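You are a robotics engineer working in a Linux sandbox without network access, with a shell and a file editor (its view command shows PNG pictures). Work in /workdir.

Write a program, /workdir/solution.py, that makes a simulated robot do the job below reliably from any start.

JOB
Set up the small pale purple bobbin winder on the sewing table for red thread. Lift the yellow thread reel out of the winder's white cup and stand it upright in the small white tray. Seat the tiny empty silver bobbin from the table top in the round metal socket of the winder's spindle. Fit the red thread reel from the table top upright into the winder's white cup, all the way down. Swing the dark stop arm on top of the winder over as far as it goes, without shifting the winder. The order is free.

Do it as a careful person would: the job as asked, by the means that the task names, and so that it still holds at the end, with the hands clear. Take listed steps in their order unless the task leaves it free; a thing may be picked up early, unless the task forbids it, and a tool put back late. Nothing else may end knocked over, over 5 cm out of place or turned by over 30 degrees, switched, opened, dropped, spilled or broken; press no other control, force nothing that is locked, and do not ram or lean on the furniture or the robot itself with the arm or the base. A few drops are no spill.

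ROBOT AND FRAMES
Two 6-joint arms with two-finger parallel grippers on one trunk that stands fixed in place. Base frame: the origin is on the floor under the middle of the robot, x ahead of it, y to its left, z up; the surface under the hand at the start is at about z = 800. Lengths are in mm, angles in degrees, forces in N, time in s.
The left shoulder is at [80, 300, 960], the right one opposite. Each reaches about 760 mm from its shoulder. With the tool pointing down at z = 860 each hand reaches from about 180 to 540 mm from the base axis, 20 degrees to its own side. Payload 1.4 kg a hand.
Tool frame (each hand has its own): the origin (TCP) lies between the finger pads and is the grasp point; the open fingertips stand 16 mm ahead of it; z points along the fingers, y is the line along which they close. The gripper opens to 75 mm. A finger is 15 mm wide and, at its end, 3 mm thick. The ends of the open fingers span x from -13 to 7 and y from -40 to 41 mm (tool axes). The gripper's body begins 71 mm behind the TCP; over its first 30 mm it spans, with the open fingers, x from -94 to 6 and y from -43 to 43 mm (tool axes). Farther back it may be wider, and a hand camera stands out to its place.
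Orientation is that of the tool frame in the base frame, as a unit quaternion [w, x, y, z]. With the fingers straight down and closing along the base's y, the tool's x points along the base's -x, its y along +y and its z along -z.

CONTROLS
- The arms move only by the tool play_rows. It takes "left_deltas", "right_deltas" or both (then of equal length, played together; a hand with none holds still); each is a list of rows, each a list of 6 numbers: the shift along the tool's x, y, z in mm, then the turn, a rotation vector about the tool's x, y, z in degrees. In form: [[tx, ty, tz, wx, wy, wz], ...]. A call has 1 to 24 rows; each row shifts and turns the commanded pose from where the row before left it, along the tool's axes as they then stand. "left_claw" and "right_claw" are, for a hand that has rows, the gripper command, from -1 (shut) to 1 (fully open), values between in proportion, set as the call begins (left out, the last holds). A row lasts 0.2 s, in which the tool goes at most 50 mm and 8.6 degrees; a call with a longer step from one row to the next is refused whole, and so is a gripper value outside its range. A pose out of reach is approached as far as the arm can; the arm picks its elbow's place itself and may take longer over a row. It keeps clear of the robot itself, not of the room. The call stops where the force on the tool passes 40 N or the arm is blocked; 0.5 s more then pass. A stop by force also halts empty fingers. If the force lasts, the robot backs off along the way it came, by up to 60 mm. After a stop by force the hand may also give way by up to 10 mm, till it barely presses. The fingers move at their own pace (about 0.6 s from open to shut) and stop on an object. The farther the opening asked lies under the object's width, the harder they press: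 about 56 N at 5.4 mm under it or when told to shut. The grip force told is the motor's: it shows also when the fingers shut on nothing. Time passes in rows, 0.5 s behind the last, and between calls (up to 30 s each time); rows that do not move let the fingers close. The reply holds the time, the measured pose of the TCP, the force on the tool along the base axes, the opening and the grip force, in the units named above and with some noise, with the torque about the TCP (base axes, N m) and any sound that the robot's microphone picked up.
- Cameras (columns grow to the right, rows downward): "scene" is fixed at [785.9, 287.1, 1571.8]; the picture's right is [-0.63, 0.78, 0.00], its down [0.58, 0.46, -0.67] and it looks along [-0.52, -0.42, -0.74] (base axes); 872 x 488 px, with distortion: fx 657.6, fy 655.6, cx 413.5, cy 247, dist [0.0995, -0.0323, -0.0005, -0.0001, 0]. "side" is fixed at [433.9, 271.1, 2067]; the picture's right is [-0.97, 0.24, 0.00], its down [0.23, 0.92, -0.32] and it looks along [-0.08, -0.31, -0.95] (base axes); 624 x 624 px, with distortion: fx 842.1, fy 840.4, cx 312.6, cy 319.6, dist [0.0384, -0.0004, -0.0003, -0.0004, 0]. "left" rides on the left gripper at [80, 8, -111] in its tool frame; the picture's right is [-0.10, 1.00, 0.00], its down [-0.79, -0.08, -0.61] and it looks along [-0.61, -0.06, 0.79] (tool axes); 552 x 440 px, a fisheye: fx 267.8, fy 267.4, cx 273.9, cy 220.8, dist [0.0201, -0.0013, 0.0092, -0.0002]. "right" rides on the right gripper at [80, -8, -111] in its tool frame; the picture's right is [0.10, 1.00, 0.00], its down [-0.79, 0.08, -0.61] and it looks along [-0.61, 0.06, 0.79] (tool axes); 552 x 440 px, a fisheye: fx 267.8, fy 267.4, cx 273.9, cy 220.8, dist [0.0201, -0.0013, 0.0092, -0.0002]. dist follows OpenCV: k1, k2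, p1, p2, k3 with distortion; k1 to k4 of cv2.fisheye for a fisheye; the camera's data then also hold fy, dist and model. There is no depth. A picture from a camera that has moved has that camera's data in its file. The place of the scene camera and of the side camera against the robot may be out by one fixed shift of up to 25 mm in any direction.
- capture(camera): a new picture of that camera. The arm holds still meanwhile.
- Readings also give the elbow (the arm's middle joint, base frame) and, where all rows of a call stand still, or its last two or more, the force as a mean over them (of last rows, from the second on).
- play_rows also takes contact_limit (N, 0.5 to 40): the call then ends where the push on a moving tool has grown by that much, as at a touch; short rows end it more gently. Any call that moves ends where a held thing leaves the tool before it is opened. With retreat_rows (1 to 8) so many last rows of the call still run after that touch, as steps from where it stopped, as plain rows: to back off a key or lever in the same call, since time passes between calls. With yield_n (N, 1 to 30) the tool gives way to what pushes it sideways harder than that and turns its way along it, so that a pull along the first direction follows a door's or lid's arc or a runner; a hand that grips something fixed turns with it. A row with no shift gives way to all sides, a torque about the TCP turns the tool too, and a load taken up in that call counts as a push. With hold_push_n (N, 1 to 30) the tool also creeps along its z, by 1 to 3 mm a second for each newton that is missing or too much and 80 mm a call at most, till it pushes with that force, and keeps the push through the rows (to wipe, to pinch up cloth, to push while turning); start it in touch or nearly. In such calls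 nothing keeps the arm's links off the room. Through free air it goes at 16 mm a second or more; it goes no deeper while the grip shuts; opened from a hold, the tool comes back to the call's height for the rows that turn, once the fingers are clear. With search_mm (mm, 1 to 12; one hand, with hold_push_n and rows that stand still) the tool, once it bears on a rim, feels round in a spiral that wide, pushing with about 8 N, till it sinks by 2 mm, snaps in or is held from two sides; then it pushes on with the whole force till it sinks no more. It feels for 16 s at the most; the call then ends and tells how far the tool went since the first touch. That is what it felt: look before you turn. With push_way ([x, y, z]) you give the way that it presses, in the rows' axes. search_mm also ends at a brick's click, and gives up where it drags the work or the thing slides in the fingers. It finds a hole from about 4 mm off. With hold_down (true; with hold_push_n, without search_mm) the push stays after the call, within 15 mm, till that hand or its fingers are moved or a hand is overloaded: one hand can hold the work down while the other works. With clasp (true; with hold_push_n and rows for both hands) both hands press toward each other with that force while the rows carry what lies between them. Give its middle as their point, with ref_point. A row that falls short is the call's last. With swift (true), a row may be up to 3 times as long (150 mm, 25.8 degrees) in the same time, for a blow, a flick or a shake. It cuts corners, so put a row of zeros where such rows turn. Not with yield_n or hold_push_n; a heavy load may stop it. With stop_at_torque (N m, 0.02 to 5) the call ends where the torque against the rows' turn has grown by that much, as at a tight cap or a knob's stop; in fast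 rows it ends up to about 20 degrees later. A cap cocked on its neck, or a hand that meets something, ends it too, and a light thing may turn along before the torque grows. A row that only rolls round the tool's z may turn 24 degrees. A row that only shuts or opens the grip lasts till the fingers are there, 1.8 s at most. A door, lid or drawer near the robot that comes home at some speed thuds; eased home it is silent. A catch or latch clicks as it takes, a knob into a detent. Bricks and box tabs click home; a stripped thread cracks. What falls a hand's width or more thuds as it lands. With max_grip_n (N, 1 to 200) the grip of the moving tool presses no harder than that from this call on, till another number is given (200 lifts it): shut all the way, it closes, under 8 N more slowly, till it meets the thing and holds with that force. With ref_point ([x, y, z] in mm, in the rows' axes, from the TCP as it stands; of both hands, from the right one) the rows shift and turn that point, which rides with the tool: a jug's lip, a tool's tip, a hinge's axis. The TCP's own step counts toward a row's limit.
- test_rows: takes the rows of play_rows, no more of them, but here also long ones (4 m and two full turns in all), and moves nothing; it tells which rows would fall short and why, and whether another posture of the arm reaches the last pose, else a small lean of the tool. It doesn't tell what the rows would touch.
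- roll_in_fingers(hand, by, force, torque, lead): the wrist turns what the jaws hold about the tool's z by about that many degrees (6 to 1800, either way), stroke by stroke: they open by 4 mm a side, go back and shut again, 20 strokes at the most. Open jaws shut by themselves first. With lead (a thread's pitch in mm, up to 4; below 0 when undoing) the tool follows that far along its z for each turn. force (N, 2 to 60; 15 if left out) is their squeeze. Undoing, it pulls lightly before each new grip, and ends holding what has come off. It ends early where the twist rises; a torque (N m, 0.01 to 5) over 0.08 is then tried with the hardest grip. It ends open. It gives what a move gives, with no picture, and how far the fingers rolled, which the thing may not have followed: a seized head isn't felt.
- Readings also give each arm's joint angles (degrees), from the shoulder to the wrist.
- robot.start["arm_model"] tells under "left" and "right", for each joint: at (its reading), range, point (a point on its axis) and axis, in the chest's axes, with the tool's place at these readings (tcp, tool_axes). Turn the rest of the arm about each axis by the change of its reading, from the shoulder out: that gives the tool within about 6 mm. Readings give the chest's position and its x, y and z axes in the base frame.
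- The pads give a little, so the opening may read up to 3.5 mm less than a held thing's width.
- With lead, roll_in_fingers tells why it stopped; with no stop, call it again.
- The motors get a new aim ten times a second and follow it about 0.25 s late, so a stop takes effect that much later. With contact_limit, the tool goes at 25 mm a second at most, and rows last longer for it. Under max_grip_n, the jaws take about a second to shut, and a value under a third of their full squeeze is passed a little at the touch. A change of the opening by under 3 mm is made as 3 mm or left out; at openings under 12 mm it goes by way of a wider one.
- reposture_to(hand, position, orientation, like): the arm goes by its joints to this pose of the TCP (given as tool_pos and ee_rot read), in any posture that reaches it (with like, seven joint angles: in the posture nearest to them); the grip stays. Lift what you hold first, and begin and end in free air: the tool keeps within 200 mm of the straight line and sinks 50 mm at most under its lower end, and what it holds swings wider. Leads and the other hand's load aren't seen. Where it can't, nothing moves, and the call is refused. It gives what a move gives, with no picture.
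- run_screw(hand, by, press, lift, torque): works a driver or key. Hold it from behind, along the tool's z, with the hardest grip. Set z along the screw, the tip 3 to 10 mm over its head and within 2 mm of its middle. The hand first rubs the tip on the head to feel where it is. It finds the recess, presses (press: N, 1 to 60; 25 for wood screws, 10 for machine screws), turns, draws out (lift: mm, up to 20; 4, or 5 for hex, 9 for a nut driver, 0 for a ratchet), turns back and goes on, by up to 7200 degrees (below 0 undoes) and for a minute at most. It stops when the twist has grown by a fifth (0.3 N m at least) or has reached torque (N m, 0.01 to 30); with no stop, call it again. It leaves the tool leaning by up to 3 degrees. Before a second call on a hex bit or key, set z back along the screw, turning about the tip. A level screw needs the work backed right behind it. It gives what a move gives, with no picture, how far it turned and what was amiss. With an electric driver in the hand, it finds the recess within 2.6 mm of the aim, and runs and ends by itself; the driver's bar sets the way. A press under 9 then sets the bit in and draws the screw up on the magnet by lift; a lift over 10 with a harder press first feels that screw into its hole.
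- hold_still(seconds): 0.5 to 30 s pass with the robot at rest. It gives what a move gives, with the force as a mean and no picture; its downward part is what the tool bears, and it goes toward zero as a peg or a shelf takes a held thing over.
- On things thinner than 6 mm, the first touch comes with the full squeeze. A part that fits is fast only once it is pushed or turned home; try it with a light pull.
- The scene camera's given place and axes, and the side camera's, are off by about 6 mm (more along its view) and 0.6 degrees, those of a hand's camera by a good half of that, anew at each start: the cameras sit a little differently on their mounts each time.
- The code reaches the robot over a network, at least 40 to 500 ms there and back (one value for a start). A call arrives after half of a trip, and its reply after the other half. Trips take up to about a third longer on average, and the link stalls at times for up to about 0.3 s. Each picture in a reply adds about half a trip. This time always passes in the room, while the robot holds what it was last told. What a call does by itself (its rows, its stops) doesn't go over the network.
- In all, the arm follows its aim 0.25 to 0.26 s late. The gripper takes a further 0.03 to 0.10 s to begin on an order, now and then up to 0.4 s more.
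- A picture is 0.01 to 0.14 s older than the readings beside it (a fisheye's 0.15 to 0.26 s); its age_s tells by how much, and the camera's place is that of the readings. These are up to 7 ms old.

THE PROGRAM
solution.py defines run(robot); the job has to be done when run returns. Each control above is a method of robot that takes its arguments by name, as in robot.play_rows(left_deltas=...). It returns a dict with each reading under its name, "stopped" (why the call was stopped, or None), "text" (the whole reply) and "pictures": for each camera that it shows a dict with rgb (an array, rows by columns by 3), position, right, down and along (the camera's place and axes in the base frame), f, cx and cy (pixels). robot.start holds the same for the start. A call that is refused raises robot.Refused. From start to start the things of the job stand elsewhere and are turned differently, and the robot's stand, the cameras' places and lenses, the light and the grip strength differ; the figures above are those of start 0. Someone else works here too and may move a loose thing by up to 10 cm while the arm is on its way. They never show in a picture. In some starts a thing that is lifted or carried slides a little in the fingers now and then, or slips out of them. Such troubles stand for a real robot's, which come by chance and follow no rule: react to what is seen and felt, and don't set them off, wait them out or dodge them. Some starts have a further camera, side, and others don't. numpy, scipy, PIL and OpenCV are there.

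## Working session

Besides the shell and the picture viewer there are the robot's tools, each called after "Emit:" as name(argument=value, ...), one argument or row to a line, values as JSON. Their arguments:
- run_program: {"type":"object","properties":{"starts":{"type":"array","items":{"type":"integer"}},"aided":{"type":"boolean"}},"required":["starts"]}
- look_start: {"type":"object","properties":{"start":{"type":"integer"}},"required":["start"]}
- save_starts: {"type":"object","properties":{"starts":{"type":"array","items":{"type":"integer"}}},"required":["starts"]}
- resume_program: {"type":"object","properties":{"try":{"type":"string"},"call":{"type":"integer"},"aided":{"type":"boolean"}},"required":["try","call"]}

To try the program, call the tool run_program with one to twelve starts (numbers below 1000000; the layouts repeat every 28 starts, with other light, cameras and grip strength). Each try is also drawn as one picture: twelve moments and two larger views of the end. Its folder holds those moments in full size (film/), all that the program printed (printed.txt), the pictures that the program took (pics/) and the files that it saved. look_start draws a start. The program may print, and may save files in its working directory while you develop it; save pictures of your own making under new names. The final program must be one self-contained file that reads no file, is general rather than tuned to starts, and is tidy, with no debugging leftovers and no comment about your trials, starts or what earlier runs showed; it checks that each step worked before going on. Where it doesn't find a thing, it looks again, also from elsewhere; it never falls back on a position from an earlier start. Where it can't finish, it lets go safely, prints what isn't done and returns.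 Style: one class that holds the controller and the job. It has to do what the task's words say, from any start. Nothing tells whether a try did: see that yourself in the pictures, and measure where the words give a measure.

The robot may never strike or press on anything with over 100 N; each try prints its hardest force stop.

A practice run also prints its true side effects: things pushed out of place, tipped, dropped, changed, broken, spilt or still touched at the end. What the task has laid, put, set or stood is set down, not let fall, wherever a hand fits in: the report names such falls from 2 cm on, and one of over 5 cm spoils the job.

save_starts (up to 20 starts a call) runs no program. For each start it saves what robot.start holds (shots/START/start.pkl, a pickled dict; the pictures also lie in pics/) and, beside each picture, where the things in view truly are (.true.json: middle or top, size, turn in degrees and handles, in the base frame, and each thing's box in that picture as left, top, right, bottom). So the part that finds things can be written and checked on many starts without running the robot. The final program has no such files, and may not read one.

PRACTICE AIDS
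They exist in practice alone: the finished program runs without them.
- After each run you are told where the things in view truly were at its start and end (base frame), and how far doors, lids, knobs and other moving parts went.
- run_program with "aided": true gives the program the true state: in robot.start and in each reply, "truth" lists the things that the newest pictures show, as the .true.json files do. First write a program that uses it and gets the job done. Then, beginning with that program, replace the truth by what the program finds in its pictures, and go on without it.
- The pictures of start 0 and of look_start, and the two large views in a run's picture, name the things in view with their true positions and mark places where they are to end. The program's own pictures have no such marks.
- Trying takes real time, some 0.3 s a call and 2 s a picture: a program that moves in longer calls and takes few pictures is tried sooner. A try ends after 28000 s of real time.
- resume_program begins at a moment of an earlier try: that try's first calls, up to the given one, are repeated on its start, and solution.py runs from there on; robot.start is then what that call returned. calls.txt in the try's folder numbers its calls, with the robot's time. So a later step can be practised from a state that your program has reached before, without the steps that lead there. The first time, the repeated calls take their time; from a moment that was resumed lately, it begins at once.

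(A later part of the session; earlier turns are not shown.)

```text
truly, at the start (base frame, mm): thread reel middle [590.0, -35.0, 883.0], turned 90.0 degrees; bobbin tray top [420.0, -110.0, 803.0], turned 90.0 degrees; empty bobbin middle [430.0, 131.0, 806.0], turned 5.0 degrees; winder spindle top [590.0, -110.0, 858.0], turned -90.0 degrees; thread reel middle [460.0, -359.0, 828.0], turned 111.0 degrees; winder reel cup top [590.0, -35.0, 855.0], turned -90.0 degrees; bobbin winder stop arm middle [580.0, -153.0, 867.0], turned to 0.0 degrees (shut 0.0, open 25.0); sewing machine power switch middle [535.0, 190.0, 832.0], turned to -0.0 degrees (shut 0.0, open 24.0); wound bobbin middle [575.0, 350.0, 866.0], turned 90.0 degrees; bobbin winder power switch middle [520.0, -145.0, 829.0], turned to -0.0 degrees (shut 0.0, open 24.0); bobbin tray middle [420.0, -110.0, 807.0], turned 90.0 degrees; sewing machine stitch dial middle [590.0, 210.0, 940.0], turned to -60.0 degrees (shut -60.0, open 60.0); sewing machine middle [642.0, 378.0, 953.0], turned -90.0 degrees; sewing machine speed dial middle [590.0, 205.0, 1040.0], turned to -60.0 degrees (shut -60.0, open 60.0); bobbin winder spindle middle [590.0, -110.0, 858.0], turned to -0.0 degrees (shut 0.0, open 360.0); bobbin winder middle [580.0, -90.0, 834.0], turned -90.0 degrees
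truly, at the end (base frame, mm): thread reel middle [423.0, -107.0, 832.0], turned 92.0 degrees; bobbin tray top [421.0, -110.0, 803.0], turned 90.0 degrees; empty bobbin middle [590.0, -109.0, 864.0], turned -23.0 degrees; winder spindle top [590.0, -110.0, 858.0], turned -99.0 degrees; thread reel middle [588.0, -35.0, 883.0], turned 146.0 degrees; winder reel cup top [590.0, -35.0, 855.0], turned -90.0 degrees; bobbin winder stop arm middle [583.0, -141.0, 867.0], turned to 25.0 degrees (shut 0.0, open 25.0); bobbin tray middle [421.0, -110.0, 807.0], turned 90.0 degrees; bobbin winder power switch middle [520.0, -145.0, 829.0], turned to -0.0 degrees (shut 0.0, open 24.0); sewing machine start key middle [598.0, 480.0, 975.0], slid to -0.0 (shut 0.0, open 3.0); wound bobbin middle [575.0, 350.0, 866.0], turned 90.0 degrees; bobbin winder spindle middle [590.0, -110.0, 858.0], turned to -9.2 degrees (shut 0.0, open 360.0); bobbin winder middle [580.0, -90.0, 834.0], turned -90.0 degrees; sewing machine needle bar middle [638.0, 480.0, 917.0], slid to -0.0 (shut 0.0, open 18.0); sewing machine power switch middle [535.0, 190.0, 832.0], turned to -0.0 degrees (shut 0.0, open 24.0); sewing machine stitch dial middle [590.0, 210.0, 940.0], turned to -60.0 degrees (shut -60.0, open 60.0)
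truly, parts that move: bobbin winder stop arm turns from 0 (shut) to 25 (open) degrees: 0 at the start, 0 to 25 on the way, 25 at the end; sewing machine power switch turns from 0 (shut) to 24 (open) degrees: -0 at the start, -0 to -0 on the way, -0 at the end; bobbin winder power switch turns from 0 (shut) to 24 (open) degrees: -0 at the start, -0 to -0 on the way, -0 at the end; sewing machine stitch dial turns from -60 (shut) to 60 (open) degrees: -60 at the start, -60 to -60 on the way, -60 at the end; sewing machine speed dial turns from -60 (shut) to 60 (open) degrees: -60 at the start, -60 to -60 on the way, -60 at the end; bobbin winder spindle turns from 0 (shut) to 360 (open) degrees: -0 at the start, -9.2 to -0 on the way, -9.2 at the end; sewing machine start key slides from 0 (shut) to 3 (open) mm: -0 at the start, -0 to -0 on the way, -0 at the end; sewing machine needle bar slides from 0 (shut) to 18 (open) mm: -0 at the start, -0 to -0 on the way, -0 at the end

start 147: the program ran to its end; ended at 221 s after 164 calls; force stops 0; side effects: none; picture: runs/041_start147/film.png
truly, at the start (base frame, mm): thread reel middle [540.0, -35.0, 883.0], turned 90.0 degrees; bobbin tray top [370.0, -110.0, 803.0], turned 90.0 degrees; empty bobbin middle [444.0, 135.0, 806.0], turned 92.0 degrees; winder spindle top [540.0, -110.0, 858.0], turned -90.0 degrees; thread reel middle [530.0, -304.0, 828.0], turned -5.0 degrees; winder reel cup top [540.0, -35.0, 855.0], turned -90.0 degrees; bobbin winder stop arm middle [530.0, -153.0, 867.0], turned to 0.0 degrees (shut 0.0, open 25.0); wound bobbin middle [525.0, 350.0, 866.0], turned 90.0 degrees; sewing machine power switch middle [485.0, 190.0, 832.0], turned to -0.0 degrees (shut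 0.0, open 24.0); sewing machine stitch dial middle [540.0, 210.0, 940.0], turned to -60.0 degrees (shut -60.0, open 60.0); bobbin winder power switch middle [470.0, -145.0, 829.0], turned to -0.0 degrees (shut 0.0, open 24.0); sewing machine middle [592.0, 378.0, 953.0], turned -90.0 degrees; bobbin tray middle [370.0, -110.0, 807.0], turned 90.0 degrees; sewing machine speed dial middle [540.0, 205.0, 1040.0], turned to -60.0 degrees (shut -60.0, open 60.0); bobbin winder spindle middle [540.0, -110.0, 858.0], turned to -0.0 degrees (shut 0.0, open 360.0); sewing machine start key middle [548.0, 480.0, 975.0], slid to -0.0 (shut 0.0, open 3.0)
truly, at the end (base frame, mm): thread reel middle [374.0, -107.0, 832.0], turned 93.0 degrees; bobbin tray top [370.0, -110.0, 803.0], turned 90.0 degrees; empty bobbin middle [541.0, -110.0, 864.0], turned 57.0 degrees; winder spindle top [540.0, -110.0, 858.0], turned -89.0 degrees; thread reel middle [538.0, -35.0, 883.0], turned 25.0 degrees; winder reel cup top [540.0, -35.0, 855.0], turned -90.0 degrees; bobbin winder stop arm middle [533.0, -141.0, 867.0], turned to 25.0 degrees (shut 0.0, open 25.0); bobbin winder power switch middle [470.0, -145.0, 829.0], turned to -0.0 degrees (shut 0.0, open 24.0); bobbin tray middle [370.0, -110.0, 807.0], turned 90.0 degrees; sewing machine start key middle [548.0, 480.0, 975.0], slid to -0.0 (shut 0.0, open 3.0); wound bobbin middle [525.0, 350.0, 866.0], turned 90.0 degrees; bobbin winder spindle middle [540.0, -110.0, 858.0], turned to 1.0 degrees (shut 0.0, open 360.0); sewing machine needle bar middle [588.0, 480.0, 917.0], slid to -0.0 (shut 0.0, open 18.0); bobbin winder middle [530.0, -90.0, 834.0], turned -90.0 degrees; sewing machine middle [592.0, 378.0, 953.0], turned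 -90.0 degrees; sewing machine stitch dial middle [540.0, 210.0, 940.0], turned to -60.0 degrees (shut -60.0, open 60.0)
truly, parts that move: bobbin winder stop arm turns from 0 (shut) to 25 (open) degrees: 0 at the start, 0 to 25 on the way, 25 at the end; sewing machine power switch turns from 0 (shut) to 24 (open) degrees: -0 at the start, -0 to -0 on the way, -0 at the end; sewing machine stitch dial turns from -60 (shut) to 60 (open) degrees: -60 at the start, -60 to -60 on the way, -60 at the end; bobbin winder power switch turns from 0 (shut) to 24 (open) degrees: -0 at the start, -0 to -0 on the way, -0 at the end; sewing machine speed dial turns from -60 (shut) to 60 (open) degrees: -60 at the start, -60 to -60 on the way, -60 at the end; bobbin winder spindle turns from 0 (shut) to 360 (open) degrees: -0 at the start, -0.9 to 1.3 on the way, 1 at the end; sewing machine start key slides from 0 (shut) to 3 (open) mm: -0 at the start, -0 to -0 on the way, -0 at the end; sewing machine needle bar slides from 0 (shut) to 18 (open) mm: -0 at the start, -0 to -0 on the way, -0 at the end

start 148: the program ran to its end; ended at 214 s after 172 calls; force stops 0; side effects: none; picture: runs/041_start148/film.png
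truly, at the start (base frame, mm): thread reel middle [590.0, -85.0, 883.0], turned 90.0 degrees; bobbin tray top [420.0, -160.0, 803.0], turned 90.0 degrees; empty bobbin middle [434.0, 74.0, 806.0], turned -15.0 degrees; winder spindle top [590.0, -160.0, 858.0], turned -90.0 degrees; thread reel middle [609.0, -293.0, 828.0], turned -131.0 degrees; winder reel cup top [590.0, -85.0, 855.0], turned -90.0 degrees; bobbin winder stop arm middle [580.0, -203.0, 867.0], turned to 0.0 degrees (shut 0.0, open 25.0); bobbin tray middle [420.0, -160.0, 807.0], turned 90.0 degrees; bobbin winder power switch middle [520.0, -195.0, 829.0], turned to -0.0 degrees (shut 0.0, open 24.0); wound bobbin middle [575.0, 300.0, 866.0], turned 90.0 degrees; sewing machine power switch middle [535.0, 140.0, 832.0], turned to -0.0 degrees (shut 0.0, open 24.0); bobbin winder spindle middle [590.0, -160.0, 858.0], turned to -0.0 degrees (shut 0.0, open 360.0); sewing machine stitch dial middle [590.0, 160.0, 940.0], turned to -60.0 degrees (shut -60.0, open 60.0); bobbin winder middle [580.0, -140.0, 834.0], turned -90.0 degrees; sewing machine middle [642.0, 328.0, 953.0], turned -90.0 degrees; sewing machine start key middle [598.0, 430.0, 975.0], slid to -0.0 (shut 0.0, open 3.0)
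truly, at the end (base frame, mm): thread reel middle [423.0, -158.0, 832.0], turned 90.0 degrees; bobbin tray top [422.0, -159.0, 803.0], turned 90.0 degrees; empty bobbin middle [591.0, -160.0, 864.0], turned -47.0 degrees; winder spindle top [590.0, -160.0, 858.0], turned -65.0 degrees; thread reel middle [588.0, -85.0, 883.0], turned -110.0 degrees; winder reel cup top [590.0, -85.0, 855.0], turned -90.0 degrees; bobbin winder stop arm middle [583.0, -191.0, 867.0], turned to 25.0 degrees (shut 0.0, open 25.0); bobbin tray middle [422.0, -159.0, 807.0], turned 90.0 degrees; bobbin winder power switch middle [520.0, -195.0, 829.0], turned to -0.0 degrees (shut 0.0, open 24.0); sewing machine start key middle [598.0, 430.0, 975.0], slid to -0.0 (shut 0.0, open 3.0); bobbin winder spindle middle [590.0, -160.0, 858.0], turned to 25.1 degrees (shut 0.0, open 360.0); bobbin winder middle [580.0, -140.0, 834.0], turned -90.0 degrees; wound bobbin middle [575.0, 300.0, 866.0], turned 90.0 degrees; sewing machine needle bar middle [638.0, 430.0, 917.0], slid to -0.0 (shut 0.0, open 18.0); sewing machine presser foot middle [656.0, 470.0, 914.0], slid to 11.9 (shut 0.0, open 12.0); sewing machine middle [642.0, 328.0, 953.0], turned -90.0 degrees
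truly, parts that move: bobbin winder stop arm turns from 0 (shut) to 25 (open) degrees: 0 at the start, 0 to 25 on the way, 25 at the end; bobbin winder power switch turns from 0 (shut) to 24 (open) degrees: -0 at the start, -0 to -0 on the way, -0 at the end; sewing machine power switch turns from 0 (shut) to 24 (open) degrees: -0 at the start, -0 to -0 on the way, -0 at the end; bobbin winder spindle turns from 0 (shut) to 360 (open) degrees: -0 at the start, -0 to 25.3 on the way, 25.1 at the end; sewing machine stitch dial turns from -60 (shut) to 60 (open) degrees: -60 at the start, -60 to -60 on the way, -60 at the end; sewing machine start key slides from 0 (shut) to 3 (open) mm: -0 at the start, -0 to -0 on the way, -0 at the end; sewing machine needle bar slides from 0 (shut) to 18 (open) mm: -0 at the start, -0 to -0 on the way, -0 at the end; sewing machine presser foot slides from 0 (shut) to 12 (open) mm: 11.9 at the start, 11.9 to 11.9 on the way, 11.9 at the end

start 149: the program ran to its end; ended at 218 s after 171 calls; force stops 0; side effects: none; picture: runs/041_start149/film.png
truly, at the start (base frame, mm): thread reel middle [540.0, -35.0, 883.0], turned 90.0 degrees; bobbin tray top [370.0, -110.0, 803.0], turned 90.0 degrees; empty bobbin middle [331.0, 42.0, 806.0], turned 134.0 degrees; winder spindle top [540.0, -110.0, 858.0], turned -90.0 degrees; thread reel middle [517.0, -262.0, 828.0], turned -141.0 degrees; winder reel cup top [540.0, -35.0, 855.0], turned -90.0 degrees; bobbin winder stop arm middle [530.0, -153.0, 867.0], turned to 0.0 degrees (shut 0.0, open 25.0); sewing machine power switch middle [485.0, 190.0, 832.0], turned to -0.0 degrees (shut 0.0, open 24.0); sewing machine stitch dial middle [540.0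, 210.0, 940.0], turned to -60.0 degrees (shut -60.0, open 60.0); bobbin winder power switch middle [470.0, -145.0, 829.0], turned to -0.0 degrees (shut 0.0, open 24.0); sewing machine middle [592.0, 378.0, 953.0], turned -90.0 degrees; bobbin tray middle [370.0, -110.0, 807.0], turned 90.0 degrees; sewing machine speed dial middle [540.0, 205.0, 1040.0], turned to -60.0 degrees (shut -60.0, open 60.0); bobbin winder spindle middle [540.0, -110.0, 858.0], turned to -0.0 degrees (shut 0.0, open 360.0); sewing machine start key middle [548.0, 480.0, 975.0], slid to -0.0 (shut 0.0, open 3.0); bobbin winder middle [530.0, -90.0, 834.0], turned -90.0 degrees
truly, at the end (base frame, mm): thread reel middle [375.0, -104.0, 832.0], turned 93.0 degrees; bobbin tray top [371.0, -109.0, 803.0], turned 90.0 degrees; empty bobbin middle [541.0, -110.0, 864.0], turned 100.0 degrees; winder spindle top [540.0, -110.0, 858.0], turned -85.0 degrees; thread reel middle [540.0, -35.0, 883.0], turned -116.0 degrees; winder reel cup top [540.0, -35.0, 855.0], turned -90.0 degrees; bobbin winder stop arm middle [533.0, -141.0, 867.0], turned to 25.0 degrees (shut 0.0, open 25.0); bobbin winder power switch middle [470.0, -145.0, 829.0], turned to -0.0 degrees (shut 0.0, open 24.0); bobbin tray middle [371.0, -109.0, 807.0], turned 90.0 degrees; sewing machine start key middle [548.0, 480.0, 975.0], slid to -0.0 (shut 0.0, open 3.0); wound bobbin middle [525.0, 350.0, 866.0], turned 90.0 degrees; bobbin winder spindle middle [540.0, -110.0, 858.0], turned to 5.1 degrees (shut 0.0, open 360.0); sewing machine needle bar middle [588.0, 480.0, 917.0], slid to -0.0 (shut 0.0, open 18.0); bobbin winder middle [530.0, -90.0, 834.0], turned -90.0 degrees; sewing machine middle [592.0, 378.0, 953.0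], turned -90.0 degrees; sewing machine stitch dial middle [540.0, 210.0, 940.0], turned to -60.0 degrees (shut -60.0, open 60.0)
truly, parts that move: bobbin winder stop arm turns from 0 (shut) to 25 (open) degrees: 0 at the start, 0 to 25 on the way, 25 at the end; sewing machine power switch turns from 0 (shut) to 24 (open) degrees: -0 at the start, -0 to -0 on the way, -0 at the end; sewing machine stitch dial turns from -60 (shut) to 60 (open) degrees: -60 at the start, -60 to -60 on the way, -60 at the end; bobbin winder power switch turns from 0 (shut) to 24 (open) degrees: -0 at the start, -0 to -0 on the way, -0 at the end; sewing machine speed dial turns from -60 (shut) to 60 (open) degrees: -60 at the start, -60 to -60 on the way, -60 at the end; bobbin winder spindle turns from 0 (shut) to 360 (open) degrees: -0 at the start, -0 to 5.2 on the way, 5.1 at the end; sewing machine start key slides from 0 (shut) to 3 (open) mm: -0 at the start, -0 to -0 on the way, -0 at the end; sewing machine needle bar slides from 0 (shut) to 18 (open) mm: -0 at the start, -0 to -0 on the way, -0 at the end

start 150: the program ran to its end; ended at 197 s after 184 calls; force stops 0; side effects: none; picture: runs/041_start150/film.png
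truly, at the start (base frame, mm): thread reel middle [590.0, -35.0, 883.0], turned 90.0 degrees; bobbin tray top [420.0, -110.0, 803.0], turned 90.0 degrees; empty bobbin middle [421.0, 129.0, 806.0], turned 99.0 degrees; winder spindle top [590.0, -110.0, 858.0], turned -90.0 degrees; thread reel middle [419.0, -253.0, 828.0], turned -116.0 degrees; winder reel cup top [590.0, -35.0, 855.0], turned -90.0 degrees; bobbin winder stop arm middle [580.0, -153.0, 867.0], turned to 0.0 degrees (shut 0.0, open 25.0); sewing machine power switch middle [535.0, 190.0, 832.0], turned to -0.0 degrees (shut 0.0, open 24.0); wound bobbin middle [575.0, 350.0, 866.0], turned 90.0 degrees; bobbin winder power switch middle [520.0, -145.0, 829.0], turned to -0.0 degrees (shut 0.0, open 24.0); bobbin tray middle [420.0, -110.0, 807.0], turned 90.0 degrees; sewing machine stitch dial middle [590.0, 210.0, 940.0], turned to -60.0 degrees (shut -60.0, open 60.0); sewing machine middle [642.0, 378.0, 953.0], turned -90.0 degrees; sewing machine speed dial middle [590.0, 205.0, 1040.0], turned to -60.0 degrees (shut -60.0, open 60.0); bobbin winder spindle middle [590.0, -110.0, 858.0], turned to -0.0 degrees (shut 0.0, open 360.0); sewing machine start key middle [598.0, 480.0, 975.0], slid to -0.0 (shut 0.0, open 3.0)
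truly, at the end (base frame, mm): thread reel middle [426.0, -106.0, 832.0], turned 92.0 degrees; bobbin tray top [421.0, -109.0, 803.0], turned 90.0 degrees; empty bobbin middle [591.0, -110.0, 864.0], turned 68.0 degrees; winder spindle top [590.0, -110.0, 858.0], turned -100.0 degrees; thread reel middle [588.0, -34.0, 883.0], turned -97.0 degrees; winder reel cup top [590.0, -35.0, 855.0], turned -90.0 degrees; bobbin winder stop arm middle [583.0, -141.0, 867.0], turned to 25.0 degrees (shut 0.0, open 25.0); bobbin tray middle [421.0, -109.0, 807.0], turned 90.0 degrees; bobbin winder power switch middle [520.0, -145.0, 829.0], turned to -0.0 degrees (shut 0.0, open 24.0); sewing machine start key middle [598.0, 480.0, 975.0], slid to -0.0 (shut 0.0, open 3.0); wound bobbin middle [575.0, 350.0, 866.0], turned 90.0 degrees; bobbin winder spindle middle [590.0, -110.0, 858.0], turned to -9.9 degrees (shut 0.0, open 360.0); bobbin winder middle [580.0, -90.0, 834.0], turned -90.0 degrees; sewing machine needle bar middle [638.0, 480.0, 917.0], slid to -0.0 (shut 0.0, open 18.0); sewing machine power switch middle [535.0, 190.0, 832.0], turned to -0.0 degrees (shut 0.0, open 24.0); sewing machine middle [642.0, 378.0, 953.0], turned -90.0 degrees
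truly, parts that move: bobbin winder stop arm turns from 0 (shut) to 25 (open) degrees: 0 at the start, 0 to 25 on the way, 25 at the end; sewing machine power switch turns from 0 (shut) to 24 (open) degrees: -0 at the start, -0 to -0 on the way, -0 at the end; bobbin winder power switch turns from 0 (shut) to 24 (open) degrees: -0 at the start, -0 to -0 on the way, -0 at the end; sewing machine stitch dial turns from -60 (shut) to 60 (open) degrees: -60 at the start, -60 to -60 on the way, -60 at the end; sewing machine speed dial turns from -60 (shut) to 60 (open) degrees: -60 at the start, -60 to -60 on the way, -60 at the end; bobbin winder spindle turns from 0 (shut) to 360 (open) degrees: -0 at the start, -9.9 to -0 on the way, -9.9 at the end; sewing machine start key slides from 0 (shut) to 3 (open) mm: -0 at the start, -0 to -0 on the way, -0 at the end; sewing machine needle bar slides from 0 (shut) to 18 (open) mm: -0 at the start, -0 to -0 on the way, -0 at the end

start 151: the program ran to its end; ended at 257 s after 169 calls; force stops 0; side effects: none; picture: runs/041_start151/film.png
truly, at the start (base frame, mm): thread reel middle [590.0, -35.0, 883.0], turned 90.0 degrees; bobbin tray top [420.0, -110.0, 803.0], turned 90.0 degrees; empty bobbin middle [472.0, 76.0, 806.0], turned 179.0 degrees; winder spindle top [590.0, -110.0, 858.0], turned -90.0 degrees; thread reel middle [342.0, -272.0, 828.0], turned -12.0 degrees; winder reel cup top [590.0, -35.0, 855.0], turned -90.0 degrees; bobbin winder stop arm middle [580.0, -153.0, 867.0], turned to 0.0 degrees (shut 0.0, open 25.0); sewing machine power switch middle [535.0, 190.0, 832.0], turned to -0.0 degrees (shut 0.0, open 24.0); wound bobbin middle [575.0, 350.0, 866.0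], turned 90.0 degrees; bobbin winder power switch middle [520.0, -145.0, 829.0], turned to -0.0 degrees (shut 0.0, open 24.0); bobbin tray middle [420.0, -110.0, 807.0], turned 90.0 degrees; sewing machine stitch dial middle [590.0, 210.0, 940.0], turned to -60.0 degrees (shut -60.0, open 60.0); sewing machine middle [642.0, 378.0, 953.0], turned -90.0 degrees; sewing machine speed dial middle [590.0, 205.0, 1040.0], turned to -60.0 degrees (shut -60.0, open 60.0); bobbin winder spindle middle [590.0, -110.0, 858.0], turned to -0.0 degrees (shut 0.0, open 360.0); bobbin winder middle [580.0, -90.0, 834.0], turned -90.0 degrees
truly, at the end (base frame, mm): thread reel middle [425.0, -107.0, 832.0], turned 92.0 degrees; bobbin tray top [422.0, -109.0, 803.0], turned 90.0 degrees; empty bobbin middle [590.0, -110.0, 864.0], turned 165.0 degrees; winder spindle top [590.0, -110.0, 858.0], turned -92.0 degrees; thread reel middle [589.0, -34.0, 883.0], turned 12.0 degrees; winder reel cup top [590.0, -35.0, 855.0], turned -90.0 degrees; bobbin winder stop arm middle [583.0, -141.0, 867.0], turned to 25.0 degrees (shut 0.0, open 25.0); bobbin tray middle [422.0, -109.0, 807.0], turned 90.0 degrees; bobbin winder power switch middle [520.0, -145.0, 829.0], turned to -0.0 degrees (shut 0.0, open 24.0); sewing machine start key middle [598.0, 480.0, 975.0], slid to -0.0 (shut 0.0, open 3.0); wound bobbin middle [575.0, 350.0, 866.0], turned 90.0 degrees; bobbin winder spindle middle [590.0, -110.0, 858.0], turned to -2.2 degrees (shut 0.0, open 360.0); bobbin winder middle [580.0, -90.0, 834.0], turned -90.0 degrees; sewing machine needle bar middle [638.0, 480.0, 917.0], slid to -0.0 (shut 0.0, open 18.0); sewing machine power switch middle [535.0, 190.0, 832.0], turned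 to -0.0 degrees (shut 0.0, open 24.0); sewing machine middle [642.0, 378.0, 953.0], turned -90.0 degrees
truly, parts that move: bobbin winder stop arm turns from 0 (shut) to 25 (open) degrees: 0 at the start, 0 to 25 on the way, 25 at the end; sewing machine power switch turns from 0 (shut) to 24 (open) degrees: -0 at the start, -0 to -0 on the way, -0 at the end; bobbin winder power switch turns from 0 (shut) to 24 (open) degrees: -0 at the start, -0 to -0 on the way, -0 at the end; sewing machine stitch dial turns from -60 (shut) to 60 (open) degrees: -60 at the start, -60 to -60 on the way, -60 at the end; sewing machine speed dial turns from -60 (shut) to 60 (open) degrees: -60 at the start, -60 to -60 on the way, -60 at the end; bobbin winder spindle turns from 0 (shut) to 360 (open) degrees: -0 at the start, -2.2 to -0 on the way, -2.2 at the end; sewing machine start key slides from 0 (shut) to 3 (open) mm: -0 at the start, -0 to -0 on the way, -0 at the end; sewing machine needle bar slides from 0 (shut) to 18 (open) mm: -0 at the start, -0 to -0 on the way, -0 at the end
```

```bash
cd /workdir && cmp solution.py dev/final_v039.py && echo same && wc -l solution.py && python -m py_compile solution.py && echo compiled; ls -d runs/041* | head -20; wc -c runs/041*/printed.txt; grep -n "open(\|pickle\|truth\|imwrite\|imread\|np.load\|np.save" solution.py
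```

```text
same
1403 solution.py
compiled
runs/041_start140
runs/041_start141
runs/041_start142
runs/041_start143
runs/041_start144
runs/041_start145
runs/041_start146
runs/041_start147
runs/041_start148
runs/041_start149
runs/041_start150
runs/041_start151
0 runs/041_start140/printed.txt
0 runs/041_start141/printed.txt
0 runs/041_start142/printed.txt
0 runs/041_start143/printed.txt
0 runs/041_start144/printed.txt
0 runs/041_start145/printed.txt
0 runs/041_start146/printed.txt
0 runs/041_start147/printed.txt
0 runs/041_start148/printed.txt
0 runs/041_start149/printed.txt
0 runs/041_start150/printed.txt
0 runs/041_start151/printed.txt
0 total
158:def is_open(view, pixels):
336:    keep = is_open(view, pixels[None])[0]
391:    return shifted(frame, shifts[np.where(is_open(view, pixels), merit, 0.06).mean(1).argmax()])
450:    mask = sample(colour.astype(np.uint8), pixels, 0, cv2.INTER_NEAREST) & is_open(view, pixels)
480:    if unit(apply(inverse(frame), view["eye"][:3, 3]) - UP * REEL_HEIGHT)[2] < 0.3 or not is_open(view, pixels).all():
503:        seen = is_open(view, pixels).astype(np.uint8)
```

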